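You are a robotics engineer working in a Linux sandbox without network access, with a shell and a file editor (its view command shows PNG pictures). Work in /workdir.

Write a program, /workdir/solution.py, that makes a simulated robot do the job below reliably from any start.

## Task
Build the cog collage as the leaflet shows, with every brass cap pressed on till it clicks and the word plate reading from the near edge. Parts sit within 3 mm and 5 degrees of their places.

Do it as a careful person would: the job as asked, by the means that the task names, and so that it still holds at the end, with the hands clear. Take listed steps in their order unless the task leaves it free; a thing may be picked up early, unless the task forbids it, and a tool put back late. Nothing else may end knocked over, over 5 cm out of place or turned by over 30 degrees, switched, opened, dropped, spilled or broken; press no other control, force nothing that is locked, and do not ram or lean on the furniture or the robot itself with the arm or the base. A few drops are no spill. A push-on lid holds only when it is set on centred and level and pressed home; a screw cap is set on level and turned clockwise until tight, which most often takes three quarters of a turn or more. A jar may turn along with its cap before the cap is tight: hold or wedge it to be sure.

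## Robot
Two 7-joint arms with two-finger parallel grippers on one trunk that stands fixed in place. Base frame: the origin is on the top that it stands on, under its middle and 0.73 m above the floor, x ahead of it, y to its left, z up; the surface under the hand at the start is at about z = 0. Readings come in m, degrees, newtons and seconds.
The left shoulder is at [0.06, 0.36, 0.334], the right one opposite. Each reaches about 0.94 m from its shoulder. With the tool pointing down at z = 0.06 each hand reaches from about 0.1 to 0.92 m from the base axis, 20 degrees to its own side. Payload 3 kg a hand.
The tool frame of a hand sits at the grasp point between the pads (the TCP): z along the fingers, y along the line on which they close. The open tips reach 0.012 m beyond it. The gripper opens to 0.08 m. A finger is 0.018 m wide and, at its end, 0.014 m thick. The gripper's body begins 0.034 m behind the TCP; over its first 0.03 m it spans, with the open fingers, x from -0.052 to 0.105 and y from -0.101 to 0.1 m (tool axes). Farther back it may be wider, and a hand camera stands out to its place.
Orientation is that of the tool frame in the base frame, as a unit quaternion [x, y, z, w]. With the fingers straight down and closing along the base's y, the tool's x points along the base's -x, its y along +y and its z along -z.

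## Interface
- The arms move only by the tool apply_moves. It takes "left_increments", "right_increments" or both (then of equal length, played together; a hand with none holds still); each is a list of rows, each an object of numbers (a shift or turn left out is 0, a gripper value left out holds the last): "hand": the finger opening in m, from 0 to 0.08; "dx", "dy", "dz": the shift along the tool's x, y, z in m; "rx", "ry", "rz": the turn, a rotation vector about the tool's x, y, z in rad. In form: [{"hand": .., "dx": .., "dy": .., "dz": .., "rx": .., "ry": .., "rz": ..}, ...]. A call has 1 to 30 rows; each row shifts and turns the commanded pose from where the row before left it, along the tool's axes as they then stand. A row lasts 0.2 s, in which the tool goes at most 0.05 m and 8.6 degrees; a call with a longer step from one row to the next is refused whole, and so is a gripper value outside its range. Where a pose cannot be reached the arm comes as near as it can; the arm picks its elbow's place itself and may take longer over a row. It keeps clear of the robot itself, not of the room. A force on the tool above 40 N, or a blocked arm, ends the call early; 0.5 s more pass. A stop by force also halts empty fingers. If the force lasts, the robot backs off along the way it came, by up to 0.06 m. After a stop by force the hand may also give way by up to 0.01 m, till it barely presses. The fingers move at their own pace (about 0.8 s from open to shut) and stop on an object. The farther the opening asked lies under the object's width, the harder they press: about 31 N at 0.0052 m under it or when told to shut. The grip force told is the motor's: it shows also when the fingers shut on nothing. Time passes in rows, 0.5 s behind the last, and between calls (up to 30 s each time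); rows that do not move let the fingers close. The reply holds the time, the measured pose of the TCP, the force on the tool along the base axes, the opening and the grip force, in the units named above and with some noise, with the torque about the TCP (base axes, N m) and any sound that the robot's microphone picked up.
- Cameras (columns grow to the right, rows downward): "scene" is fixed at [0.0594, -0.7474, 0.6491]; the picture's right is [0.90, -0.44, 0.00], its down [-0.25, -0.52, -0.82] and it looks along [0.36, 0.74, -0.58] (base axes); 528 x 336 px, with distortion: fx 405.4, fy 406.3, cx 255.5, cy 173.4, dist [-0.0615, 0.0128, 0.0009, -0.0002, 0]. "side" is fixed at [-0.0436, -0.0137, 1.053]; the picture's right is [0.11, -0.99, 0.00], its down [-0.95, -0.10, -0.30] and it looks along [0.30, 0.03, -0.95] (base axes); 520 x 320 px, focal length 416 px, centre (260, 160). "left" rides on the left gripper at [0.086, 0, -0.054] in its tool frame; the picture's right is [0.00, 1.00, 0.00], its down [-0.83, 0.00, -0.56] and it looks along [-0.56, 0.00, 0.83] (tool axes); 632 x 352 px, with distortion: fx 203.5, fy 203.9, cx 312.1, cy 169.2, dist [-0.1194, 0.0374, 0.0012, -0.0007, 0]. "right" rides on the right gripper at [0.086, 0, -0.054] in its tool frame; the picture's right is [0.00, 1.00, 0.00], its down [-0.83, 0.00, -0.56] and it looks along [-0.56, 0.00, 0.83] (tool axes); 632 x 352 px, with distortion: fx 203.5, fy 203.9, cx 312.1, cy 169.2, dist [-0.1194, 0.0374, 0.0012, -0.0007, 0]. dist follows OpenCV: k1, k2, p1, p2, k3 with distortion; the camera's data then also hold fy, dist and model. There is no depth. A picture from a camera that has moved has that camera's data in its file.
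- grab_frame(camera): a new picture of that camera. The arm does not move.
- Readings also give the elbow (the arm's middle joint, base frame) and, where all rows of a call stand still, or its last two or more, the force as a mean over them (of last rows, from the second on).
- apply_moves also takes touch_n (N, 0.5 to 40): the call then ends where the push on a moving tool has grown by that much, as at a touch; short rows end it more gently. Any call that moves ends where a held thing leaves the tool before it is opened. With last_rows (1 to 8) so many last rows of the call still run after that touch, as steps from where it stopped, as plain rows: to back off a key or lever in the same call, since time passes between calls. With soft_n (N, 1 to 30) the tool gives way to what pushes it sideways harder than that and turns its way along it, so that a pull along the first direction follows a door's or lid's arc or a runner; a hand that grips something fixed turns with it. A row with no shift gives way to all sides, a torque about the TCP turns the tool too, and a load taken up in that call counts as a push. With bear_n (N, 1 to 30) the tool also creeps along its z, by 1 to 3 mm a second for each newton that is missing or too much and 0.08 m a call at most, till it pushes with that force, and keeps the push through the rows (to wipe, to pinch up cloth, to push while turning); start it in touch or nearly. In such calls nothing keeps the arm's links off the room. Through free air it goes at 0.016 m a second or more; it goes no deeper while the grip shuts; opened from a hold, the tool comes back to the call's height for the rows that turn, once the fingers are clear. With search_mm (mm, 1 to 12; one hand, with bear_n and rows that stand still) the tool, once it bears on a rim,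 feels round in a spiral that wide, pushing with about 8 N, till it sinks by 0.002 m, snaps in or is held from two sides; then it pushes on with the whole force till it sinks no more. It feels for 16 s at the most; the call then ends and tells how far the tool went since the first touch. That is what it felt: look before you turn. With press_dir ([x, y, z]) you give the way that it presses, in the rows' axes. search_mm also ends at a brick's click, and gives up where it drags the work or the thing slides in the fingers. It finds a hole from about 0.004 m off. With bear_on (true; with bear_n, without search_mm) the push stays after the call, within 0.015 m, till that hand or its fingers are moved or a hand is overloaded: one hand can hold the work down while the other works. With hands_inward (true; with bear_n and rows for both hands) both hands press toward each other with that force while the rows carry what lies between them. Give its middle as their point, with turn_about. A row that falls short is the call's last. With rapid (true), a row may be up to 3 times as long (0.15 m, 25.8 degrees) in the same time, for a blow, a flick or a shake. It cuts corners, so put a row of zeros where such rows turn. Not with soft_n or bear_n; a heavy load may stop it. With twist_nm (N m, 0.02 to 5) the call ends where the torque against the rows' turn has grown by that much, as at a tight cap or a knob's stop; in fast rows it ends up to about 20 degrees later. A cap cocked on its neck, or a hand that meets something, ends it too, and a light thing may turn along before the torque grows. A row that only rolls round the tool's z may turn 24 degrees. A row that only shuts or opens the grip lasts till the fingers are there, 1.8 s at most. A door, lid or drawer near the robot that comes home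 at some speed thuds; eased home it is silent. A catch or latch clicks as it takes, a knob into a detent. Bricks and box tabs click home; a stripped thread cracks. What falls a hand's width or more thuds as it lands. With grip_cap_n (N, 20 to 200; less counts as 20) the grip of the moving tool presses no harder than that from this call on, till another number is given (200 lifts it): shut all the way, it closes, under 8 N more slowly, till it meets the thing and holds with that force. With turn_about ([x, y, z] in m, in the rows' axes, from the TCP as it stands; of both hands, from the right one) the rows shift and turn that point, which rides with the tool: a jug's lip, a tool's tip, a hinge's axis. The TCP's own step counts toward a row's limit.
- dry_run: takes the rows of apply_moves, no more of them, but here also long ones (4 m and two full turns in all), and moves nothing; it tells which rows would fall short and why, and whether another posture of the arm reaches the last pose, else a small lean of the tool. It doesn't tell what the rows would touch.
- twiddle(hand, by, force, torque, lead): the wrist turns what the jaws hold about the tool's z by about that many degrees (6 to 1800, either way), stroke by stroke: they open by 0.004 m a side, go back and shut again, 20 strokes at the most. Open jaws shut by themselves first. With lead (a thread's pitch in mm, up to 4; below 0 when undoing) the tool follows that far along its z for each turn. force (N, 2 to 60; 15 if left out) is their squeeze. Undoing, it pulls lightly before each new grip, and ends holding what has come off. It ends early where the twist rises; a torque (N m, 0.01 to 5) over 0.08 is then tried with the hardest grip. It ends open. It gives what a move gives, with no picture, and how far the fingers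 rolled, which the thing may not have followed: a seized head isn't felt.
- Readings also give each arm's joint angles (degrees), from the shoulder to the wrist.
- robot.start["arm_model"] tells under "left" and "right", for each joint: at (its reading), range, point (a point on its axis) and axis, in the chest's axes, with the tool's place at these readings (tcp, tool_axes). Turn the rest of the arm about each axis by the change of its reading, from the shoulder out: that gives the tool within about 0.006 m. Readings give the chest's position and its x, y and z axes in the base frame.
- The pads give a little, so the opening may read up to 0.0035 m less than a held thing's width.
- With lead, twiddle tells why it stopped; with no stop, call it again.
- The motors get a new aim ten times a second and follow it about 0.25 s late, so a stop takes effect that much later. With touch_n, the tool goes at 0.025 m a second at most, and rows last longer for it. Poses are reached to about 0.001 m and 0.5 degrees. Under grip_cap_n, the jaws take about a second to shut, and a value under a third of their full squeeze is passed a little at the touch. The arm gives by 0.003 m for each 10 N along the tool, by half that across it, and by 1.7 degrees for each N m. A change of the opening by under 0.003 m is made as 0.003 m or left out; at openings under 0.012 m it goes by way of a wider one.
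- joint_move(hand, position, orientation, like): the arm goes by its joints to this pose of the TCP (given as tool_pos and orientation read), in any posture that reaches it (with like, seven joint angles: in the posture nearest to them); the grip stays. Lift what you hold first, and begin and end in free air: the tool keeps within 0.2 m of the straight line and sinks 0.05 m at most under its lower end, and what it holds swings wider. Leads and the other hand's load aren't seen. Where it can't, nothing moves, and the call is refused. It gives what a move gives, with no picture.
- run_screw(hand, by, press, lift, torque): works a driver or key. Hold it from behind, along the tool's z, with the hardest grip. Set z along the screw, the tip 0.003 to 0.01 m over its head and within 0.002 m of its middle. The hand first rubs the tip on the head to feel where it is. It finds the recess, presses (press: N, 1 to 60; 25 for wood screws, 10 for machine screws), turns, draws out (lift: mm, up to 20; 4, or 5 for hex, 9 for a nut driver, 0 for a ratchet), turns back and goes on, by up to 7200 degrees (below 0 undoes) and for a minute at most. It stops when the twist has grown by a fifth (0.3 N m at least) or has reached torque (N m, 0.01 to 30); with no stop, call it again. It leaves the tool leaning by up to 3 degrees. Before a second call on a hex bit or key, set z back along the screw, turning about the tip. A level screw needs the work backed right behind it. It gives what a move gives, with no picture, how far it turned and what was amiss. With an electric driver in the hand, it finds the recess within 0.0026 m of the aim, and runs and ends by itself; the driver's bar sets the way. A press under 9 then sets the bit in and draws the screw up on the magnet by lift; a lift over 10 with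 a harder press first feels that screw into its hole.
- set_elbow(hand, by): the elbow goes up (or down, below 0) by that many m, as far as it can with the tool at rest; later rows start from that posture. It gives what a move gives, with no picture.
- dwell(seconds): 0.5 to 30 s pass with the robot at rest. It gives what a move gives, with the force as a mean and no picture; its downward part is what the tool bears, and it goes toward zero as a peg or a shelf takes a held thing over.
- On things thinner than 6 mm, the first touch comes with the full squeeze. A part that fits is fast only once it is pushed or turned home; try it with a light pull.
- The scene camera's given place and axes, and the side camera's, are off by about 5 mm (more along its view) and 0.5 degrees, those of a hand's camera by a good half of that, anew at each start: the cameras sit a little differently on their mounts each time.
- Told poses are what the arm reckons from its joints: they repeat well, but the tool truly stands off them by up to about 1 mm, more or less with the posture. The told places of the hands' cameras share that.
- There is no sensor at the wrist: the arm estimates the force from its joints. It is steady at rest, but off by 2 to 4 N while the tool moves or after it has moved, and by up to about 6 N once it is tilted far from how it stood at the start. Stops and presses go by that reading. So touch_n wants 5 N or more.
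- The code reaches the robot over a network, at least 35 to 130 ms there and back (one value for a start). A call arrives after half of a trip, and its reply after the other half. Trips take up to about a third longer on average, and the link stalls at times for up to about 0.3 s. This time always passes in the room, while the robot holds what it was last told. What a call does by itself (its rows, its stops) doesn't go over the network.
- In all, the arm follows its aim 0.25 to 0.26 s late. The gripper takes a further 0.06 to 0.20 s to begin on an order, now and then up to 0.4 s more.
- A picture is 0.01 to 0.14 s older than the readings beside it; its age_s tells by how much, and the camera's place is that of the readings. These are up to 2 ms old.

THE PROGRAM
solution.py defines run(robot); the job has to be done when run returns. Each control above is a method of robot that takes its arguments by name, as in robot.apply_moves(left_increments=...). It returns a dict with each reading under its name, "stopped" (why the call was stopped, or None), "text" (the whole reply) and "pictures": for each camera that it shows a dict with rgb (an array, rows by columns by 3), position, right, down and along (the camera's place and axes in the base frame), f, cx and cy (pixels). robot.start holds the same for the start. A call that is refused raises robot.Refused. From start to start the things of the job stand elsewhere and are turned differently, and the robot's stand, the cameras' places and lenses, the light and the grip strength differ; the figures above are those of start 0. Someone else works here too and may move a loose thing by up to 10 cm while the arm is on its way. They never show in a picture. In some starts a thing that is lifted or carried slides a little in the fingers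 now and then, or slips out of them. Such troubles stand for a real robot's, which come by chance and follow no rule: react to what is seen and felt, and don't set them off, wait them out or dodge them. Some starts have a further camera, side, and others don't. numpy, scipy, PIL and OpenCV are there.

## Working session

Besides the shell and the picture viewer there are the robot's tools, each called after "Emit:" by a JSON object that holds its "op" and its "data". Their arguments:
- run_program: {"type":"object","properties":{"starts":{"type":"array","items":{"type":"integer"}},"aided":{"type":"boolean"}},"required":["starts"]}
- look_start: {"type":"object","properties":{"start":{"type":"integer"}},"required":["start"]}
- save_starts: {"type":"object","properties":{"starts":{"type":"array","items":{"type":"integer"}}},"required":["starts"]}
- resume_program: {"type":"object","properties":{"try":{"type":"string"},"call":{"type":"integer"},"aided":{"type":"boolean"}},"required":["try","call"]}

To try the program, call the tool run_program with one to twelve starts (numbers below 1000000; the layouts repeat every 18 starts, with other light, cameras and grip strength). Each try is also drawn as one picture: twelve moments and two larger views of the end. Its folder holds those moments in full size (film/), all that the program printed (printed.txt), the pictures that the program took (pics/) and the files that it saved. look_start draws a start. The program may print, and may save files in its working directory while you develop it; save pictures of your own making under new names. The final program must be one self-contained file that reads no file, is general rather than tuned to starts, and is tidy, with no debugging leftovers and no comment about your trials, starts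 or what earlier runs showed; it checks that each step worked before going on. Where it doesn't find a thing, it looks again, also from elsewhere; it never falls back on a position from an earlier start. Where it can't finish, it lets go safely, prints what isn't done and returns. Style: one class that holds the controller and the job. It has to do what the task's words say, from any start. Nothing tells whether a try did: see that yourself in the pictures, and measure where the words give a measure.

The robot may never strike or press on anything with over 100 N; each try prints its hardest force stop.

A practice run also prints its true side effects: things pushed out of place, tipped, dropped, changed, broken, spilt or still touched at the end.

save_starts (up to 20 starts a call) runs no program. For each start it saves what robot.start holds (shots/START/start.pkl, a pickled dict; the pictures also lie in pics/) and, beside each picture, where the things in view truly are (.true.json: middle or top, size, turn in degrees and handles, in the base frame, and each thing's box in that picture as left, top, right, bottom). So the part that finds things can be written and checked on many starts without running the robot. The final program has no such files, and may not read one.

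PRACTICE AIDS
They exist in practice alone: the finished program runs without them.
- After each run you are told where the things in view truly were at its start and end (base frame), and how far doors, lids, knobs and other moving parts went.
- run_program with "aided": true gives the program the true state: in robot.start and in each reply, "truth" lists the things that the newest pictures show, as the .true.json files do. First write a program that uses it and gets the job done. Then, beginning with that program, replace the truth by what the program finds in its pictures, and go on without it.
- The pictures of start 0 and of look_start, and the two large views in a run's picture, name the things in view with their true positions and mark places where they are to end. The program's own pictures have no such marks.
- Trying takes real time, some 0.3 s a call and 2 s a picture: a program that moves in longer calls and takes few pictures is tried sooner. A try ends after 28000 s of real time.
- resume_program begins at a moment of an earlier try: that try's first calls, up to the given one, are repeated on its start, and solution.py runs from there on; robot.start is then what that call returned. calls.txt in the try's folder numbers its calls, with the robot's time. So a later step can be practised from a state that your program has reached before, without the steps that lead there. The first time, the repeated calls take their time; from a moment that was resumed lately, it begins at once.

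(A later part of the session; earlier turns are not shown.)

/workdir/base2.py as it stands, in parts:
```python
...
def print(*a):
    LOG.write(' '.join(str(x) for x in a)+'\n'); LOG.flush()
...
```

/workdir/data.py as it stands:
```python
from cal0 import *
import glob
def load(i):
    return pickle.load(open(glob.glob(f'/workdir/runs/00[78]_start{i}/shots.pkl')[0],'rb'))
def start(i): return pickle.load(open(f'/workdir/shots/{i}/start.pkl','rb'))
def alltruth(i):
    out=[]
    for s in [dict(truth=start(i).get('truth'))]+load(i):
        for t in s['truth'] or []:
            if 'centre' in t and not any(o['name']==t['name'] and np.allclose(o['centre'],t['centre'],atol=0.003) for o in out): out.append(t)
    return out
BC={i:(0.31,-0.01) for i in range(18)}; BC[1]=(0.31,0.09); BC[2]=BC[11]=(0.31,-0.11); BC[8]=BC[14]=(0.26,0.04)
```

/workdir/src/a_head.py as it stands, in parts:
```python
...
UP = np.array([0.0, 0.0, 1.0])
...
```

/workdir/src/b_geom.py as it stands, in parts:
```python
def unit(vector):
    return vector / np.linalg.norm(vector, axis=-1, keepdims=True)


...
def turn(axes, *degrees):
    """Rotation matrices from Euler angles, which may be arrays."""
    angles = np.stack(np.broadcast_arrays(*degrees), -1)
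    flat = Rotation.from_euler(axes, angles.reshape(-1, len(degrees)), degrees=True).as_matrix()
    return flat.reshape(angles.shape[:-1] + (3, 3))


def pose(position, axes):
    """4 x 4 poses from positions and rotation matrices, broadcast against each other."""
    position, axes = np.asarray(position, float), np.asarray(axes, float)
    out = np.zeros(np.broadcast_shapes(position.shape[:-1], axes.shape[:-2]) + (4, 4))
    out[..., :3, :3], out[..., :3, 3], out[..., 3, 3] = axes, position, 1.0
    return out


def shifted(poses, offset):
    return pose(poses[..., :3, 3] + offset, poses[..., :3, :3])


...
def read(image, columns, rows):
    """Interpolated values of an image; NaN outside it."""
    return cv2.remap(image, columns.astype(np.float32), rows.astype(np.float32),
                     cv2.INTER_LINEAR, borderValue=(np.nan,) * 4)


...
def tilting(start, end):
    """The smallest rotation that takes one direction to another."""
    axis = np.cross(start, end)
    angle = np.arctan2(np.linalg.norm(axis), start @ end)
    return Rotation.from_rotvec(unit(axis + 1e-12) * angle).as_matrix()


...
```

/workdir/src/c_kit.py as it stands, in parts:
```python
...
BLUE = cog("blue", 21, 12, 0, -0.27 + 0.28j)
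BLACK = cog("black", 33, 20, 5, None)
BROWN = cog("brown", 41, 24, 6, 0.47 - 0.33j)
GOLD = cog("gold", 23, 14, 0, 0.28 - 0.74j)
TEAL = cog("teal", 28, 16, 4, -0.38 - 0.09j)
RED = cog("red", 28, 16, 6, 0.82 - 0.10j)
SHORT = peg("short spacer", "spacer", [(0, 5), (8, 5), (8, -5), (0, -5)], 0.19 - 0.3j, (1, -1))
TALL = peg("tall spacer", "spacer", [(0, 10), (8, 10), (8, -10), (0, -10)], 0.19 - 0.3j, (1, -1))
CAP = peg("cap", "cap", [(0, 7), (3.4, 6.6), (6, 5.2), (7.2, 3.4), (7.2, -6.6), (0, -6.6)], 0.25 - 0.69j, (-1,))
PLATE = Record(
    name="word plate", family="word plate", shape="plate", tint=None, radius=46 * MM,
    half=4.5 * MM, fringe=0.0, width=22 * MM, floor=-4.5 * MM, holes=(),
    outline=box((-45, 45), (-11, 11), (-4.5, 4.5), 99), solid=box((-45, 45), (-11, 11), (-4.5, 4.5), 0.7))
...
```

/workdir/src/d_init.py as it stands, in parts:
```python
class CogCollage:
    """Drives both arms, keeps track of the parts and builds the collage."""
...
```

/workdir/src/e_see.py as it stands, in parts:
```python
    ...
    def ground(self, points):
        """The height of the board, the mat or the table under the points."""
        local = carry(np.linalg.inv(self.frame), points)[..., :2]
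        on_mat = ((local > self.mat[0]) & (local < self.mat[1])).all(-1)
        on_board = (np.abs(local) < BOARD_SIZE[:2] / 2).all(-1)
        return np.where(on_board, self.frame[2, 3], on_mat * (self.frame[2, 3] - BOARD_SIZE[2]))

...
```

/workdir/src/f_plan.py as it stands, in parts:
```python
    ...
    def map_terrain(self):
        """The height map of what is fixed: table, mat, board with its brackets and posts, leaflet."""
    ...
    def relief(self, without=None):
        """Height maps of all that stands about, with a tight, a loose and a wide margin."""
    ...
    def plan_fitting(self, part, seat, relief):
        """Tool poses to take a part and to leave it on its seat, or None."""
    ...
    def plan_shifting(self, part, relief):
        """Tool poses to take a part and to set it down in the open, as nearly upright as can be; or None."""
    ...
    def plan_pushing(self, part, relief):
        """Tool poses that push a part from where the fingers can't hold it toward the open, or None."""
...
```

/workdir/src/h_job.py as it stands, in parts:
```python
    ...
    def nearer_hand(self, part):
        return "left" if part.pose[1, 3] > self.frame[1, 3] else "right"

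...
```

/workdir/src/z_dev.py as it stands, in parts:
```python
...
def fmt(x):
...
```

```bash
cd /workdir; export OMP_NUM_THREADS=1
cat > t9.py <<'E'
import glob,sys,os
os.chdir('/tmp'); sys.path.insert(0,'/workdir')
exec(''.join(open(f).read() for f in sorted(glob.glob('/workdir/src/[a-z]_*.py'))))
import data
warnings.simplefilter('ignore')
K={'short cog spacer':SHORT,'tall cog spacer':TALL,'brass post cap':CAP,'black word plate':PLATE,**{k.name:k for k in (BLUE,BLACK,BROWN,GOLD,TEAL,RED)}}
class Kin:
    class Refused(Exception): pass
    def __init__(s,st): s.start=st
    def dry_run(s,**k):
        assert len(list(k.values())[0])<=30; return {'text':'every row is in reach'}
for i in map(int,sys.argv[1:]):
    j=CogCollage(Kin(data.start(i)))
    j.board,j.mount,j.bare,j.mat,j.grey=pickle.load(open(f'/tmp/su{i}.pkl','rb')); j.frame=j.board['right']; j.mat=np.array([[-.114,-.399],[.194,.399]]); j.map_terrain()
    T=[t for t in data.alltruth(i) if t['name'] in K]
    j.loose=[Record(kind=K[t['name']],pose=pose(t['centre'],turn('ZY',t['yaw'],t['tilt'] if not(t['tilt']==180 and 'spacer' in t['name']) else 0)),score=1) for t in T]
    for p in j.loose:
        if p.pose[2,2]>0.999: p.pose[2,3]=j.ground(p.pose[None,:3,3])[0]+p.kind.half
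    print('start',i,len(T)); t0=time.time()
    for step in j.steps:
        for seat in step:
            ps=[p for p in j.loose if p.kind is seat.kind]
            if not ps: print('  missing',seat.kind.name); seat.done=True; continue
            p=ps[0]; j.hand=j.nearer_hand(p)
            for n in range(5):
                R=j.relief(p); plan=j.plan_fitting(p,seat,R)
                if plan is not None:
                    if n or -plan[:,2,2].max()<0.99: print('  fit',j.hand[0],fmt(p),fmt(plan))
                    break
                plan=j.plan_shifting(p,R)
                if plan is not None:
                    e=plan[1]@np.linalg.inv(plan[0])@p.pose; print('  shift',j.hand[0],fmt(p),fmt(plan),fmt(e))
                    a=e[:3,2]; rest=UP*np.sign(a[2]) if abs(a[2])>0.75 else unit(a*[1,1,0])
                    p.pose=pose([*e[:2,3],0.011+p.kind.half],tilting(a,rest)@e[:3,:3])
                    if len(p.kind.holes)==2 and p.pose[2,2]<0: p.pose=p.pose@pose([0,0,0],turn('y',180))
                    continue
                plan=j.plan_pushing(p,R); print('  push',j.hand[0],fmt(p),fmt(plan))
                if plan is None: break
                w=plan[1,:3,3]-plan[0,:3,3]; p.pose=shifted(p.pose,w-0.003*unit(w))
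            seat.done=True; j.loose=[q for q in j.loose if q is not p]
    print('  %.0fs'%(time.time()-t0))
E
(python t9.py 0 1 2 3 4 5 6 7 8 > o1.txt 2>&1 &) ; python t9.py 9 10 11 12 13 14 15 16 17 > o2.txt 2>&1; sleep 15; cat o1.txt o2.txt
```

```text
start 0 16
  shift l black cogP(215.0 237.0 17.7|yaw89 tilt0) s1 [T(218.0 235.2 31.6|-31 30 -0) T(344.0 189.3 32.1|-30 30 0)] P(341.0 191.0 18.2|yaw90 tilt0)
  fit l black cogP(341.0 191.0 18.0|yaw90 tilt0) s1 [T(341.0 191.0 29.0|-0 0 -0) T(340.2 -47.4 41.1|-36 0 0)]
  fit r teal cogP(233.0 -208.0 17.7|yaw140 tilt0) s1 [T(235.0 -206.6 31.1|35 20 0) T(354.5 6.3 53.1|75 20 0)]
  fit l capP(254.0 433.0 7.0|yaw-105 tilt0) s1 [T(256.3 433.6 16.8|15 20 0) T(332.7 60.3 54.9|-75 20 0)]
  fit l capP(286.0 280.0 17.7|yaw-172 tilt0) s1 [T(288.3 279.4 27.5|-15 20 0) T(355.6 2.7 64.9|-53 20 -0)]
  3s
start 1 16
  shift l black cogP(255.0 347.0 18.5|yaw15 tilt0) s1 [T(258.5 347.0 32.4|0 30 -0) T(392.5 394.0 32.9|0 30 -0)] P(389.0 394.0 19.0|yaw15 tilt0)
  fit l black cogP(389.0 394.0 18.0|yaw15 tilt0) s1 [T(389.0 394.0 29.0|15 0 0) T(340.2 51.7 41.2|-18 0 0)]
  shift l capP(171.0 456.0 7.0|yaw-17 tilt0) s1 [T(175.2 457.1 17.4|15 38 0) T(389.3 422.0 29.0|-0 38 0)] P(385.0 422.0 18.6|yaw-32 tilt0)
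  fit l capP(385.0 422.0 18.0|yaw-32 tilt0) s1 [T(385.0 422.0 25.4|-13 0 0) T(332.1 161.7 52.6|-71 0 0)]
  shift l capP(251.0 422.0 18.5|yaw22 tilt0) s1 [T(254.4 422.9 28.8|15 30 0) T(388.5 422.0 28.9|-0 30 0)] P(385.0 422.0 18.6|yaw7 tilt0)
  fit l capP(385.0 422.0 18.0|yaw7 tilt0) s1 [T(385.0 422.0 25.4|19 0 0) T(354.2 103.7 62.6|-33 0 0)]
  push l word plateP(477.0 187.0 16.0|yaw105 tilt0) s1 [T(499.2 193.0 26.8|15 -10 0) T(455.8 181.3 26.8|15 -10 0)]
  shift l word plateP(436.4 176.1 16.0|yaw105 tilt0) s1 [T(436.4 176.1 25.5|-75 0 0) T(436.0 290.0 26.0|-60 0 0)] P(436.0 290.0 16.5|yaw120 tilt0)
  shift l word plateP(436.0 290.0 15.5|yaw120 tilt0) s1 [T(436.0 290.0 25.0|-60 0 0) T(436.0 290.0 26.0|-60 0 0)] P(436.0 290.0 16.5|yaw120 tilt0)
  shift l word plateP(436.0 290.0 15.5|yaw120 tilt0) s1 [T(436.0 290.0 25.0|-60 0 0) T(436.0 290.0 26.0|-60 0 0)] P(436.0 290.0 16.5|yaw120 tilt0)
  shift l word plateP(436.0 290.0 15.5|yaw120 tilt0) s1 [T(436.0 290.0 25.0|-60 0 0) T(436.0 290.0 26.0|-60 0 0)] P(436.0 290.0 16.5|yaw120 tilt0)
  14s
start 2 16
  fit l black cogP(166.0 105.0 13.0|yaw27 tilt10) s1 [T(167.7 105.9 23.8|-33 5 9) T(339.7 -147.2 40.8|-6 0 -0)]
  shift r teal cogP(242.0 -339.0 17.9|yaw-72 tilt0) s1 [T(246.3 -338.8 31.9|3 38 -0) T(392.3 -323.0 32.4|0 38 -0)] P(388.0 -323.0 18.4|yaw-75 tilt0)
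  fit r teal cogP(388.0 -323.0 18.0|yaw-75 tilt0) s1 [T(388.0 -323.0 29.0|30 0 0) T(353.7 -96.1 50.9|105 0 0)]
  fit r red cogP(309.0 -445.0 17.9|yaw114 tilt0) s1 [T(310.2 -445.1 30.3|-6 10 0) T(306.6 -91.4 62.3|150 10 0)]
  shift l capP(156.0 279.0 7.0|yaw-37 tilt0) s1 [T(160.3 276.5 20.4|-30 45 0) T(321.3 150.5 31.5|-30 45 0)] P(317.0 153.0 18.0|yaw-37 tilt0)
  fit l capP(317.0 153.0 18.0|yaw-37 tilt0) s1 [T(317.0 153.0 25.4|-48 0 0) T(331.8 -37.2 52.2|-71 -0 0)]
  shift l capP(176.0 196.0 7.0|yaw150 tilt0) s1 [T(180.3 196.0 17.4|-0 38 0) T(270.3 102.0 28.4|-0 38 0)] P(266.0 102.0 18.0|yaw150 tilt0)
  fit l capP(266.0 102.0 18.0|yaw150 tilt0) s1 [T(266.0 102.0 25.4|-14 0 0) T(353.8 -95.2 62.2|-14 0 0)]
  fit l capP(305.0 250.0 17.9|yaw-90 tilt0) s1 [T(306.2 249.7 26.7|-15 10 -0) T(308.4 -92.2 73.6|-60 10 0)]
  push l word plateP(455.0 -40.0 15.4|yaw-86 tilt0) s1 [T(478.5 -38.4 24.9|4 0 0) T(433.6 -41.5 24.9|4 0 0)]
  push l word plateP(413.1 -42.9 15.4|yaw-86 tilt0) s1 None
  16s
start 3 16
  fit l black cogP(212.0 180.0 18.4|yaw12 tilt0) s1 [T(213.6 178.2 31.7|-48 20 0) T(340.4 -50.3 43.2|-78 20 0)]
  shift r teal cogP(215.0 -278.0 18.4|yaw-90 tilt0) s1 [T(218.7 -275.8 32.4|30 38 -0) T(359.7 -211.8 32.9|30 38 -0)] P(356.0 -214.0 18.9|yaw-90 tilt0)
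  fit r teal cogP(356.0 -214.0 18.0|yaw-90 tilt0) s1 [T(356.0 -214.0 29.0|30 0 -0) T(353.9 3.8 51.4|30 0 0)]
  fit r red cogP(320.0 -315.0 18.4|yaw-5 tilt0) s1 [T(321.2 -314.8 30.7|10 10 -0) T(307.6 9.1 62.7|105 10 0)]
  shift l capP(186.0 342.0 7.0|yaw180 tilt0) s1 [T(190.9 342.0 20.4|-0 45 0) T(391.9 315.0 31.9|0 45 -0)] P(387.0 315.0 18.5|yaw180 tilt0)
  fit l capP(387.0 315.0 18.0|yaw180 tilt0) s1 [T(387.0 315.0 25.4|-21 0 0) T(331.9 62.0 52.2|-81 0 0)]
  shift l capP(215.0 300.0 18.4|yaw134 tilt0) s1 [T(219.2 298.9 28.8|-15 38 0) T(372.7 241.8 28.9|-30 38 -0)] P(369.0 244.0 18.5|yaw119 tilt0)
  fit l capP(369.0 244.0 18.0|yaw119 tilt0) s1 [T(369.0 244.0 25.4|-9 0 0) T(353.9 4.0 62.2|-38 0 0)]
  fit l capP(328.0 370.0 18.4|yaw-73 tilt0) s1 [T(329.2 370.3 27.1|15 10 0) T(294.8 -94.9 53.6|-47 10 0)]
  push l word plateP(455.0 60.0 15.9|yaw-86 tilt0) s1 [T(478.5 61.6 25.4|4 0 0) T(433.6 58.5 25.4|4 0 0)]
  push l word plateP(413.1 57.1 15.9|yaw-86 tilt0) s1 None
  21s
start 4 16
  fit l black cogP(219.0 197.0 17.8|yaw-113 tilt0) s1 [T(220.9 195.5 31.1|-38 20 0) T(342.4 -48.7 43.3|-15 20 0)]
  fit r teal cogP(219.0 -221.0 17.8|yaw130 tilt0) s1 [T(220.8 -219.5 31.1|40 20 -0) T(353.7 6.5 53.1|90 20 0)]
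  fit r red cogP(320.0 -315.0 17.8|yaw-5 tilt0) s1 [T(321.2 -314.8 30.2|10 10 -0) T(307.4 9.2 62.2|105 10 -0)]
  fit l capP(250.0 426.0 7.0|yaw-11 tilt0) s1 [T(252.3 426.6 16.8|15 20 0) T(332.6 59.6 54.7|-79 20 0)]
  fit l capP(305.0 350.0 17.8|yaw-90 tilt0) s1 [T(306.2 350.0 26.6|-0 10 0) T(354.9 3.1 63.7|-45 10 -0)]
  shift r capP(541.0 -353.0 7.0|yaw90 tilt90) s1 [T(540.9 -351.8 15.2|-87 -10 0) T(440.0 -345.2 26.5|-60 45 0)] P(437.0 -340.0 20.8|yaw120 tilt35)
  fit r capP(437.0 -340.0 18.0|yaw120 tilt0) s1 [T(437.0 -340.0 25.4|15 0 0) T(357.8 -93.9 62.2|60 -0 -0)]
  shift l capP(197.0 315.0 17.8|yaw-11 tilt0) s1 [T(201.8 313.7 28.0|-15 45 -0) T(377.3 252.5 28.1|-30 45 0)] P(373.0 255.0 17.9|yaw-26 tilt0)
  fit l capP(373.0 255.0 18.0|yaw-26 tilt0) s1 [T(373.0 255.0 25.4|15 0 0) T(294.0 -94.0 52.3|-34 0 0)]
  push l word plateP(455.0 60.0 15.3|yaw-86 tilt0) s1 [T(478.5 61.6 24.8|4 0 0) T(433.6 58.5 24.8|4 0 0)]
  push l word plateP(413.1 57.1 15.3|yaw-86 tilt0) s1 None
  16s
start 5 16
  fit l blue cogP(320.0 289.0 18.3|yaw153 tilt0) s1 [T(321.2 288.7 30.7|-12 10 0) T(294.8 -95.4 42.4|-45 10 0)]
  fit l black cogP(228.0 199.0 18.3|yaw-32 tilt0) s1 [T(229.6 197.2 31.7|-47 20 0) T(342.2 -50.1 43.3|-33 20 0)]
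  shift r tall spacerP(496.0 -435.0 8.0|yaw-178 tilt90) s1 [T(496.0 -435.0 14.0|92 0 0) T(435.5 -271.1 25.7|120 10 0)] P(436.0 -272.0 19.8|yaw-60 tilt90)
  shift r tall spacerP(436.0 -272.0 21.0|yaw-60 tilt90) s1 [T(433.4 -273.5 29.7|30 -25 0) T(432.4 -265.8 29.7|120 45 0)] P(436.0 -272.0 24.0|yaw-49 tilt20)
  fit r tall spacerP(436.0 -272.0 21.0|yaw-50 tilt0) s1 [T(436.0 -272.0 28.2|15 0 0) T(308.1 8.0 40.5|65 -0 -0)]
  fit r teal cogP(243.0 -240.0 18.3|yaw-75 tilt0) s1 [T(245.1 -238.8 31.7|30 20 -0) T(356.4 4.6 53.7|15 20 -0)]
  fit r red cogP(310.0 -371.0 18.3|yaw-169 tilt0) s1 [T(311.2 -371.1 30.7|-4 10 -0) T(308.4 9.2 62.7|75 10 0)]
  push l capP(172.0 376.0 7.0|yaw4 tilt0) s1 None
  shift l capP(252.0 330.0 18.3|yaw-93 tilt0) s1 [T(256.2 331.1 28.7|15 38 0) T(390.3 308.0 28.8|0 38 -0)] P(386.0 308.0 18.4|yaw-108 tilt0)
  fit l capP(386.0 308.0 18.0|yaw-108 tilt0) s1 [T(386.0 308.0 25.4|10 0 0) T(354.4 3.2 62.4|-32 0 0)]
  fit l capP(305.0 350.0 18.3|yaw-90 tilt0) s1 [T(306.2 350.0 27.1|-0 10 0) T(309.3 6.5 73.8|-45 10 0)]
  push l word plateP(455.0 60.0 15.8|yaw-86 tilt0) s1 [T(478.5 61.6 25.3|4 0 0) T(433.6 58.5 25.3|4 0 0)]
  push l word plateP(413.1 57.1 15.8|yaw-86 tilt0) s1 None
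  31s
start 6 16
  fit l black cogP(230.0 183.0 18.2|yaw-148 tilt0) s1 [T(230.9 182.2 30.5|-43 10 0) T(341.4 -48.9 42.4|-57 10 0)]
  fit r red cogP(320.0 -315.0 18.2|yaw-5 tilt0) s1 [T(321.2 -315.1 30.5|-5 10 0) T(307.6 9.1 62.5|90 10 -0)]
  shift l capP(227.0 341.0 18.2|yaw85 tilt0) s1 [T(231.3 341.0 28.6|-0 38 0) T(391.3 315.0 28.7|-0 38 0)] P(387.0 315.0 18.3|yaw85 tilt0)
  fit l capP(387.0 315.0 18.0|yaw85 tilt0) s1 [T(387.0 315.0 25.4|11 0 0) T(332.6 62.2 52.4|-74 0 0)]
  shift l capP(157.0 271.0 7.0|yaw-124 tilt0) s1 [T(160.5 267.5 20.4|-45 45 -0) T(348.3 189.5 31.7|-30 45 0)] P(344.0 192.0 18.3|yaw-109 tilt0)
  fit l capP(344.0 192.0 18.0|yaw-109 tilt0) s1 [T(344.0 192.0 25.4|-7 0 0) T(354.7 4.2 62.4|-32 0 0)]
  fit l capP(313.0 379.0 18.2|yaw-161 tilt0) s1 [T(314.2 379.3 26.9|15 10 0) T(309.5 7.2 73.8|-49 10 0)]
  push l word plateP(455.0 60.0 15.7|yaw-86 tilt0) s1 [T(478.5 61.6 25.2|4 0 0) T(433.6 58.5 25.2|4 0 0)]
  push l word plateP(413.1 57.1 15.7|yaw-86 tilt0) s1 None
  12s
start 7 16
  fit l black cogP(217.0 178.0 18.3|yaw169 tilt0) s1 [T(218.8 176.4 31.6|-41 20 -0) T(340.0 -50.4 43.9|-84 20 -0)]
  fit r teal cogP(187.0 -189.0 16.0|yaw28 tilt19) s1 [T(190.2 -187.3 26.4|28 19 0) T(354.0 4.5 51.3|0 0 0)]
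  fit r red cogP(325.0 -350.0 18.3|yaw141 tilt0) s1 [T(326.2 -350.2 30.6|-9 10 0) T(307.4 9.5 62.6|120 10 0)]
  shift l capP(197.0 360.0 18.3|yaw-137 tilt0) s1 [T(201.9 360.0 28.5|-0 45 0) T(385.9 282.0 28.6|-0 45 0)] P(381.0 282.0 18.4|yaw-137 tilt0)
  fit l capP(381.0 282.0 18.0|yaw-137 tilt0) s1 [T(381.0 282.0 25.4|-29 0 0) T(332.1 62.0 53.0|-73 -0 0)]
  push l capP(187.0 289.0 7.0|yaw90 tilt90) s1 None
  push l word plateP(455.0 60.0 15.8|yaw-86 tilt0) s1 [T(478.5 61.6 25.3|4 0 0) T(433.6 58.5 25.3|4 0 0)]
  push l word plateP(413.1 57.1 15.8|yaw-86 tilt0) s1 None
  9s
start 8 16
  shift l black cogP(150.0 235.0 18.1|yaw-5 tilt0) s1 [T(153.2 231.2 31.9|-50 45 -0) T(391.3 346.5 32.4|30 45 0)] P(387.0 344.0 18.6|yaw75 tilt0)
  fit l black cogP(387.0 344.0 18.0|yaw75 tilt0) s1 [T(387.0 344.0 29.0|15 0 0) T(289.8 2.1 41.1|-6 0 0)]
  fit l short spacerP(480.0 286.0 5.0|yaw92 tilt0) s1 [T(478.8 286.3 16.9|-15 -10 0) T(303.3 55.1 40.0|-62 -10 0)]
  fit r tall spacerP(256.0 -214.0 21.1|yaw93 tilt0) s1 [T(257.1 -213.4 26.4|30 10 0) T(258.3 59.2 38.4|72 10 0)]
  fit r teal cogP(160.0 -136.0 18.1|yaw-160 tilt0) s1 [T(160.5 -134.9 30.4|65 10 -0) T(304.8 54.9 52.4|45 10 0)]
  shift r red cogP(253.0 -295.0 18.1|yaw-154 tilt0) s1 [T(256.4 -294.3 32.0|11 30 -0) T(387.5 -291.0 32.5|-0 30 0)] P(384.0 -291.0 18.6|yaw-165 tilt0)
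  fit r red cogP(384.0 -291.0 18.0|yaw-165 tilt0) s1 [T(384.0 -291.0 29.0|-0 0 -0) T(258.0 58.1 61.1|75 0 0)]
  shift l capP(191.0 381.0 18.1|yaw-57 tilt0) s1 [T(195.8 382.3 28.3|15 45 0) T(391.3 317.5 28.4|30 45 0)] P(387.0 315.0 18.2|yaw-42 tilt0)
  fit l capP(387.0 315.0 18.0|yaw-42 tilt0) s1 [T(387.0 315.0 25.4|16 0 0) T(282.0 112.1 52.5|-77 0 0)]
  shift l capP(202.0 306.0 18.1|yaw82 tilt0) s1 [T(206.2 304.9 28.5|-15 38 0) T(372.7 241.8 28.6|-30 38 -0)] P(369.0 244.0 18.2|yaw67 tilt0)
  fit l capP(369.0 244.0 18.0|yaw67 tilt0) s1 [T(369.0 244.0 25.4|5 0 0) T(303.9 54.1 62.5|-32 0 0)]
  shift l capP(294.0 449.0 7.0|yaw-120 tilt0) s1 [T(294.0 452.5 20.5|90 30 -0) T(388.8 374.0 31.7|60 30 -0)] P(387.0 371.0 18.2|yaw-150 tilt0)
  fit l capP(387.0 371.0 18.0|yaw-150 tilt0) s1 [T(387.0 371.0 25.4|24 0 0) T(257.9 58.2 72.5|-36 0 0)]
  shift r capP(354.0 -396.0 7.0|yaw-7 tilt90) s1 [T(356.9 -396.3 18.0|174 -25 0) T(378.3 -282.9 26.8|120 45 -0)] P(383.0 -291.0 20.2|yaw-60 tilt20)
  fit r capP(383.0 -291.0 18.0|yaw-60 tilt0) s1 [T(383.0 -291.0 25.4|-0 0 0) T(307.8 -44.0 62.5|45 -0 -0)]
  shift r capT(415.0 -377.0 7.0|78 -16 0) s1 [T(416.0 -372.2 19.8|78 45 0) T(386.0 -301.3 28.0|90 -25 0)] P(386.0 -291.0 19.0|yaw-90 tilt94)
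  shift r capP(386.0 -291.0 18.0|yaw-180 tilt90) s1 [T(386.0 -286.1 27.6|90 45 0) T(386.0 -298.4 28.2|90 -25 0)] P(386.0 -291.0 20.2|yaw90 tilt20)
  fit r capP(386.0 -291.0 18.0|yaw90 tilt0) s1 [T(386.0 -291.0 25.4|0 0 0) T(243.8 -43.9 52.5|45 -0 0)]
  shift l word plateP(411.0 79.0 15.6|yaw-50 tilt0) s1 [T(392.5 101.1 26.4|-50 10 0) T(362.1 253.4 26.9|-30 10 0)] P(387.0 239.0 16.1|yaw-30 tilt0)
  fit l word plateP(387.0 239.0 15.5|yaw-30 tilt0) s1 [T(361.0 254.0 28.2|-30 0 0) T(202.0 92.2 40.3|-90 0 0)]
  8s
start 9 16
  fit l black cogP(222.0 202.0 18.4|yaw72 tilt0) s1 [T(224.0 200.7 31.8|-33 20 0) T(341.5 -49.7 43.3|-51 20 -0)]
  shift r teal cogP(212.0 -230.0 18.4|yaw108 tilt0) s1 [T(214.9 -228.1 32.3|33 30 0) T(359.0 -212.2 32.8|30 30 0)] P(356.0 -214.0 18.9|yaw105 tilt0)
  fit r teal cogP(356.0 -214.0 18.0|yaw105 tilt0) s1 [T(356.0 -214.0 29.0|15 0 -0) T(353.9 4.4 51.4|0 0 0)]
  fit r red cogP(320.0 -315.0 18.4|yaw-5 tilt0) s1 [T(321.2 -314.8 30.8|10 10 -0) T(307.6 9.6 62.8|105 10 0)]
  shift l capP(182.0 296.0 7.0|yaw-68 tilt0) s1 [T(186.9 296.0 20.4|-0 45 0) T(358.9 210.0 32.0|-0 45 0)] P(354.0 210.0 18.5|yaw-68 tilt0)
  fit l capP(354.0 210.0 18.0|yaw-68 tilt0) s1 [T(354.0 210.0 25.4|-38 0 0) T(332.3 62.2 52.4|-75 0 0)]
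  shift l capT(272.0 425.0 8.0|-19 -52 -0) s1 [T(276.7 423.4 20.1|-19 45 0) T(388.0 331.7 30.3|-90 -25 0)] P(388.0 322.0 21.5|yaw-90 tilt58)
  shift l capP(388.0 322.0 18.0|yaw-180 tilt90) s1 [T(388.0 317.1 27.6|-90 45 0) T(388.0 329.4 28.5|-90 -25 0)] P(388.0 322.0 20.6|yaw-90 tilt20)
  fit l capP(388.0 322.0 18.0|yaw-90 tilt0) s1 [T(388.0 322.0 25.4|-0 0 0) T(293.8 -93.7 52.4|-60 -0 -0)]
  push l word plateP(455.0 60.0 15.9|yaw-86 tilt0) s1 [T(478.5 61.6 25.4|4 0 0) T(433.6 58.5 25.4|4 0 0)]
  push l word plateP(413.1 57.1 15.9|yaw-86 tilt0) s1 None
  16s
start 10 16
  shift l black cogP(202.0 210.0 18.2|yaw-161 tilt0) s1 [T(204.6 207.7 32.1|-41 30 -0) T(380.5 268.0 32.6|0 30 -0)] P(377.0 268.0 18.7|yaw-120 tilt0)
  fit l black cogP(377.0 268.0 18.0|yaw-120 tilt0) s1 [T(377.0 268.0 29.0|0 0 -0) T(340.2 -48.1 41.4|-42 0 0)]
  fit r tall spacerP(310.0 -290.0 21.2|yaw-38 tilt0) s1 [T(311.2 -289.7 26.6|15 10 0) T(307.9 9.2 38.6|68 10 0)]
  shift l capP(227.0 316.0 18.2|yaw0 tilt0) s1 [T(231.2 314.9 28.6|-15 38 0) T(384.3 279.0 28.7|-0 38 0)] P(380.0 279.0 18.3|yaw15 tilt0)
  fit l capP(380.0 279.0 18.0|yaw15 tilt0) s1 [T(380.0 279.0 25.4|8 0 0) T(332.3 61.9 52.8|-82 0 0)]
  fit l capP(292.0 301.0 18.2|yaw99 tilt0) s1 [T(294.3 300.4 28.0|-15 20 0) T(355.7 1.9 65.2|-54 20 -0)]
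  push r capP(504.0 -325.0 7.0|yaw-154 tilt0) s1 None
  push l word plateP(471.0 120.0 15.7|yaw-69 tilt0) s1 [T(492.5 128.2 26.6|21 -10 0) T(450.5 112.1 26.6|21 -10 0)]
  shift l word plateP(431.8 104.9 15.7|yaw-69 tilt0) s1 [T(442.1 78.1 26.6|-69 -10 0) T(459.9 175.6 27.1|-30 -10 0)] P(435.0 190.0 16.2|yaw-30 tilt0)
  fit l word plateP(435.0 190.0 15.5|yaw-30 tilt0) s1 [T(409.0 205.0 28.2|-30 0 0) T(252.3 42.0 40.6|-90 0 0)]
  104s
start 11 16
  fit r tall spacerP(337.0 -278.0 21.3|yaw-86 tilt0) s1 [T(338.2 -277.7 26.7|15 10 0) T(308.8 -91.8 38.7|71 10 -0)]
  shift r teal cogP(248.0 -292.0 18.3|yaw-66 tilt0) s1 [T(251.5 -291.5 32.2|9 30 -0) T(390.5 -316.0 32.7|0 30 -0)] P(387.0 -316.0 18.8|yaw-75 tilt0)
  fit r teal cogP(387.0 -316.0 18.0|yaw-75 tilt0) s1 [T(387.0 -316.0 29.0|0 0 0) T(354.4 -97.1 51.3|75 0 0)]
  fit r red cogP(320.0 -415.0 18.3|yaw-5 tilt0) s1 [T(321.1 -415.4 30.7|-20 10 0) T(308.7 -91.8 62.7|75 10 -0)]
  shift l capP(259.0 343.0 7.0|yaw-45 tilt0) s1 [T(262.5 343.0 17.3|-0 30 0) T(382.0 218.3 28.7|-30 30 0)] P(379.0 220.0 18.4|yaw-75 tilt0)
  fit l capP(379.0 220.0 18.0|yaw-75 tilt0) s1 [T(379.0 220.0 25.4|-4 0 0) T(332.2 -38.1 52.2|-79 0 0)]
  shift l capP(161.0 209.0 7.0|yaw105 tilt0) s1 [T(164.0 206.0 17.4|-45 38 0) T(269.7 99.8 28.8|-30 38 0)] P(266.0 102.0 18.4|yaw120 tilt0)
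  fit l capP(266.0 102.0 18.0|yaw120 tilt0) s1 [T(266.0 102.0 25.4|-17 0 0) T(354.2 -96.1 62.2|-17 -0 0)]
  fit l capP(305.0 250.0 18.3|yaw-90 tilt0) s1 [T(306.2 249.7 27.1|-15 10 -0) T(308.8 -93.2 73.5|-60 10 0)]
  fit r capP(496.0 -476.0 18.3|yaw142 tilt0) s1 [T(497.2 -476.3 27.1|-15 10 -0) T(295.2 -194.2 54.1|38 10 -0)]
  push l word plateP(472.0 -59.0 15.8|yaw-83 tilt0) s1 [T(502.6 -60.6 26.7|-3 -10 0) T(457.7 -58.2 26.7|-3 -10 0)]
  shift l word plateP(430.1 -56.8 15.8|yaw-83 tilt0) s1 [T(433.7 -86.6 28.5|-83 0 0) T(436.0 58.0 29.0|-90 0 0)] P(436.0 88.0 16.3|yaw-90 tilt0)
  fit l word plateP(436.0 88.0 15.5|yaw-90 tilt0) s1 [T(436.0 118.0 28.2|-90 0 0) T(252.2 -58.1 40.0|-90 0 0)]
  8s
start 12 16
  fit l black cogP(254.0 202.0 17.9|yaw61 tilt0) s1 [T(255.1 201.4 30.3|-29 10 0) T(341.2 -48.7 42.4|-36 10 0)]
  fit r teal cogP(221.0 -207.0 17.9|yaw96 tilt0) s1 [T(222.9 -205.6 31.3|36 20 0) T(356.6 5.9 53.3|30 20 0)]
  fit r red cogP(296.0 -353.0 17.9|yaw33 tilt0) s1 [T(298.4 -352.9 31.3|3 20 0) T(309.7 10.8 63.3|60 20 0)]
  shift l capP(194.0 425.0 7.0|yaw138 tilt0) s1 [T(198.3 427.5 17.2|30 45 0) T(388.9 295.0 28.3|-0 45 -0)] P(384.0 295.0 18.0|yaw108 tilt0)
  fit l capP(384.0 295.0 18.0|yaw108 tilt0) s1 [T(384.0 295.0 25.4|-5 0 0) T(332.3 62.0 52.4|-68 0 0)]
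  fit l capP(278.0 287.0 17.9|yaw-163 tilt0) s1 [T(280.3 286.4 27.7|-15 20 0) T(355.9 2.3 64.8|-47 20 0)]
  shift r capP(392.0 -449.0 7.0|yaw-145 tilt89) s1 [T(389.6 -450.7 17.9|35 -25 0) T(392.0 -330.8 26.5|90 45 0)] P(392.0 -340.0 20.0|yaw-90 tilt19)
  fit r capP(392.0 -340.0 18.0|yaw-90 tilt0) s1 [T(392.0 -340.0 25.4|0 0 0) T(358.4 -93.3 62.3|45 -0 0)]
  shift l word plateP(445.0 104.0 15.4|yaw-50 tilt0) s1 [T(445.0 104.0 24.9|-50 0 0) T(437.0 190.0 25.4|-30 0 0)] P(437.0 190.0 15.9|yaw-30 tilt0)
  fit l word plateP(437.0 190.0 15.5|yaw-30 tilt0) s1 [T(411.0 205.0 28.2|-30 0 0) T(252.3 42.1 40.2|-90 0 0)]
  3s
start 13 16
  fit l black cogP(280.0 195.0 17.9|yaw-73 tilt0) s1 [T(281.1 194.4 30.3|-28 10 0) T(341.0 -48.8 42.4|-45 10 0)]
  shift r teal cogP(204.0 -245.0 17.9|yaw175 tilt0) s1 [T(207.3 -242.2 31.9|40 38 0) T(359.7 -211.8 32.4|30 38 0)] P(356.0 -214.0 18.4|yaw165 tilt0)
  fit r teal cogP(356.0 -214.0 18.0|yaw165 tilt0) s1 [T(356.0 -214.0 29.0|15 0 -0) T(354.2 4.4 50.9|30 0 0)]
  fit r red cogP(320.0 -315.0 17.9|yaw-5 tilt0) s1 [T(321.2 -314.8 30.3|10 10 -0) T(307.9 9.7 62.3|105 10 0)]
  push l capP(154.0 286.0 7.0|yaw92 tilt89) s1 None
  fit l capP(217.0 217.0 17.9|yaw-89 tilt0) s1 [T(218.7 215.3 27.7|-45 20 0) T(356.0 2.3 64.8|-46 20 0)]
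  fit l capP(321.0 306.0 17.9|yaw49 tilt0) s1 [T(322.2 306.0 26.7|-0 10 0) T(309.1 7.2 73.8|-49 10 -0)]
  fit l word plateP(430.0 29.0 15.4|yaw-91 tilt0) s1 [T(430.5 60.2 26.3|-91 -10 0) T(252.5 43.5 38.4|-90 -10 0)]
  3s
start 14 16
  shift l black cogP(151.0 209.0 18.2|yaw15 tilt0) s1 [T(153.2 205.3 32.2|-60 38 -0) T(379.7 262.8 32.7|-30 38 0)] P(376.0 265.0 18.7|yaw45 tilt0)
  fit l black cogP(376.0 265.0 18.0|yaw45 tilt0) s1 [T(376.0 265.0 29.0|-0 0 -0) T(290.0 -47.7 40.6|-63 0 0)]
  fit r teal cogP(129.0 -212.0 14.0|yaw82 tilt15) s1 [T(130.4 -206.5 26.3|65 34 5) T(304.8 6.2 53.6|75 20 0)]
  fit r red cogP(299.0 -353.0 18.2|yaw150 tilt0) s1 [T(301.4 -353.0 31.6|0 20 0) T(257.0 9.9 63.6|120 20 0)]
  shift l capP(186.0 404.0 7.0|yaw130 tilt0) s1 [T(187.3 408.8 18.7|75 45 0) T(391.3 317.5 30.1|30 45 0)] P(387.0 315.0 18.3|yaw85 tilt0)
  fit l capP(387.0 315.0 18.0|yaw85 tilt0) s1 [T(387.0 315.0 25.4|-13 0 0) T(282.0 62.3 52.0|-68 0 0)]
  shift l capP(216.0 254.0 18.2|yaw-141 tilt0) s1 [T(220.2 252.9 28.6|-15 38 0) T(350.3 195.0 28.7|0 38 -0)] P(346.0 195.0 18.3|yaw-126 tilt0)
  fit l capP(346.0 195.0 18.0|yaw-126 tilt0) s1 [T(346.0 195.0 25.4|-16 0 0) T(304.0 4.3 62.0|-40 0 0)]
  fit l capP(271.0 355.0 18.2|yaw24 tilt0) s1 [T(273.4 355.0 28.0|-0 20 0) T(259.4 6.4 74.4|-54 20 0)]
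  push l word plateP(403.0 45.0 15.7|yaw-98 tilt0) s1 [T(426.3 41.7 25.2|-8 0 0) T(381.8 48.0 25.2|-8 0 0)]
  push l word plateP(361.4 50.8 15.7|yaw-98 tilt0) s1 None
  11s
start 15 16
  fit l black cogP(216.0 177.0 17.6|yaw34 tilt0) s1 [T(217.8 175.4 31.0|-41 20 0) T(342.6 -48.7 43.4|-21 20 0)]
  shift r tall spacerP(526.0 -279.0 8.0|yaw-63 tilt90) s1 [T(521.8 -278.1 17.0|168 38 -0) T(430.6 -256.0 27.4|180 45 0)] P(436.0 -256.0 19.0|yaw0 tilt90)
  shift r tall spacerP(436.0 -256.0 21.0|yaw0 tilt90) s1 [T(436.0 -259.0 29.7|90 -25 0) T(432.4 -249.8 29.0|120 45 0)] P(436.0 -256.0 23.2|yaw-53 tilt20)
  fit r tall spacerP(436.0 -256.0 21.0|yaw-53 tilt0) s1 [T(436.0 -256.0 26.5|30 0 0) T(307.8 8.2 38.1|68 -0 0)]
  shift r teal cogP(235.0 -263.0 17.6|yaw-61 tilt0) s1 [T(238.1 -261.3 31.5|29 30 -0) T(359.0 -212.2 32.0|30 30 0)] P(356.0 -214.0 18.1|yaw-60 tilt0)
  fit r teal cogP(356.0 -214.0 18.0|yaw-60 tilt0) s1 [T(356.0 -214.0 29.0|30 0 -0) T(353.8 4.2 50.6|90 0 0)]
  shift l capP(233.0 348.0 17.6|yaw-99 tilt0) s1 [T(237.3 348.0 28.0|-0 38 0) T(382.3 270.0 28.1|-0 38 0)] P(378.0 270.0 17.7|yaw-99 tilt0)
  fit l capP(378.0 270.0 18.0|yaw-99 tilt0) s1 [T(378.0 270.0 25.4|-23 0 0) T(332.5 62.1 52.5|-74 0 0)]
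  shift l capP(173.0 290.0 7.0|yaw-43 tilt0) s1 [T(177.8 288.7 20.4|-15 45 -0) T(351.3 194.5 31.2|-30 45 0)] P(347.0 197.0 17.7|yaw-58 tilt0)
  fit l capP(347.0 197.0 18.0|yaw-58 tilt0) s1 [T(347.0 197.0 25.4|-15 0 0) T(354.5 4.1 62.5|-32 -0 0)]
  push l word plateP(455.0 60.0 15.1|yaw-86 tilt0) s1 [T(478.5 61.6 24.6|4 0 0) T(433.6 58.5 24.6|4 0 0)]
  push l word plateP(413.1 57.1 15.1|yaw-86 tilt0) s1 None
  18s
start 16 16
  fit l black cogP(280.0 231.0 18.0|yaw134 tilt0) s1 [T(281.2 230.7 30.4|-16 10 -0) T(340.5 -47.5 42.2|-24 10 0)]
  fit r red cogP(320.0 -315.0 18.0|yaw-5 tilt0) s1 [T(321.2 -314.8 30.4|10 10 -0) T(307.8 9.5 62.4|105 10 -0)]
  shift l capP(239.0 437.0 7.0|yaw94 tilt0) s1 [T(242.0 438.8 17.3|30 30 0) T(388.5 300.0 28.4|-0 30 -0)] P(385.0 300.0 18.1|yaw64 tilt0)
  fit l capP(385.0 300.0 18.0|yaw64 tilt0) s1 [T(385.0 300.0 25.4|-2 0 0) T(331.6 63.0 52.2|-81 0 0)]
  shift l capP(201.0 304.0 18.0|yaw167 tilt0) s1 [T(205.8 302.7 28.3|-15 45 -0) T(369.3 231.5 28.4|-30 45 0)] P(365.0 234.0 18.1|yaw152 tilt0)
  fit l capP(365.0 234.0 18.0|yaw152 tilt0) s1 [T(365.0 234.0 25.4|-4 0 0) T(353.5 4.9 62.2|-36 -0 0)]
  shift r capT(490.0 -435.0 7.0|-148 -0 0) s1 [T(488.4 -432.5 19.9|-58 -25 0) T(443.5 -349.6 26.7|-60 45 0)] T(438.0 -340.0 19.5|-150 0 70)
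  shift r capP(438.0 -340.0 18.0|yaw30 tilt90) s1 [T(436.5 -337.4 29.0|-60 -25 -0) T(438.0 -349.3 26.7|-90 45 0)] P(438.0 -340.0 20.2|yaw0 tilt20)
  fit r capP(438.0 -340.0 18.0|yaw0 tilt0) s1 [T(438.0 -340.0 25.4|0 0 0) T(294.6 -93.8 52.4|45 -0 -0)]
  push l word plateP(455.0 60.0 15.5|yaw-86 tilt0) s1 [T(478.5 61.6 25.0|4 0 0) T(433.6 58.5 25.0|4 0 0)]
  push l word plateP(413.1 57.1 15.5|yaw-86 tilt0) s1 None
  11s
start 17 16
  shift l black cogP(200.0 216.0 17.9|yaw-45 tilt0) s1 [T(202.5 213.5 31.8|-45 30 0) T(388.5 302.0 32.3|-0 30 -0)] P(385.0 302.0 18.4|yaw0 tilt0)
  fit l black cogP(385.0 302.0 18.0|yaw0 tilt0) s1 [T(385.0 302.0 29.0|0 0 0) T(339.6 -48.2 41.4|-18 0 0)]
  fit r teal cogP(246.0 -190.0 17.9|yaw131 tilt0) s1 [T(246.9 -189.2 30.3|41 10 -0) T(354.0 4.9 52.3|90 10 0)]
  fit r red cogP(320.0 -315.0 17.9|yaw-5 tilt0) s1 [T(321.2 -314.8 30.3|10 10 -0) T(307.7 9.0 62.3|105 10 0)]
  fit l capP(276.0 386.0 17.9|yaw-4 tilt0) s1 [T(278.4 386.0 27.7|-0 20 0) T(332.7 59.5 55.2|-71 20 -0)]
  shift l capP(243.0 322.0 17.9|yaw-2 tilt0) s1 [T(247.3 322.0 28.3|-0 38 0) T(387.3 292.0 28.4|-0 38 0)] P(383.0 292.0 18.0|yaw-2 tilt0)
  fit l capP(383.0 292.0 18.0|yaw-2 tilt0) s1 [T(383.0 292.0 25.4|9 0 0) T(353.8 3.7 62.8|-34 0 0)]
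  fit l capP(311.0 373.0 17.9|yaw-111 tilt0) s1 [T(312.2 373.3 26.7|15 10 0) T(308.7 7.1 74.2|-39 10 0)]
  push l word plateP(481.0 90.0 15.4|yaw-100 tilt0) s1 [T(501.8 86.3 27.8|170 30 0) T(457.5 94.1 27.8|170 30 0)]
  shift l word plateP(439.6 97.3 15.4|yaw-100 tilt0) s1 [T(439.6 97.3 26.4|-100 0 0) T(437.0 189.0 26.9|-90 0 0)] P(437.0 189.0 15.9|yaw-90 tilt0)
  fit l word plateP(437.0 189.0 15.5|yaw-90 tilt0) s1 [T(437.0 219.0 28.2|-90 0 0) T(251.8 42.0 40.6|-90 0 0)]
  7s
```

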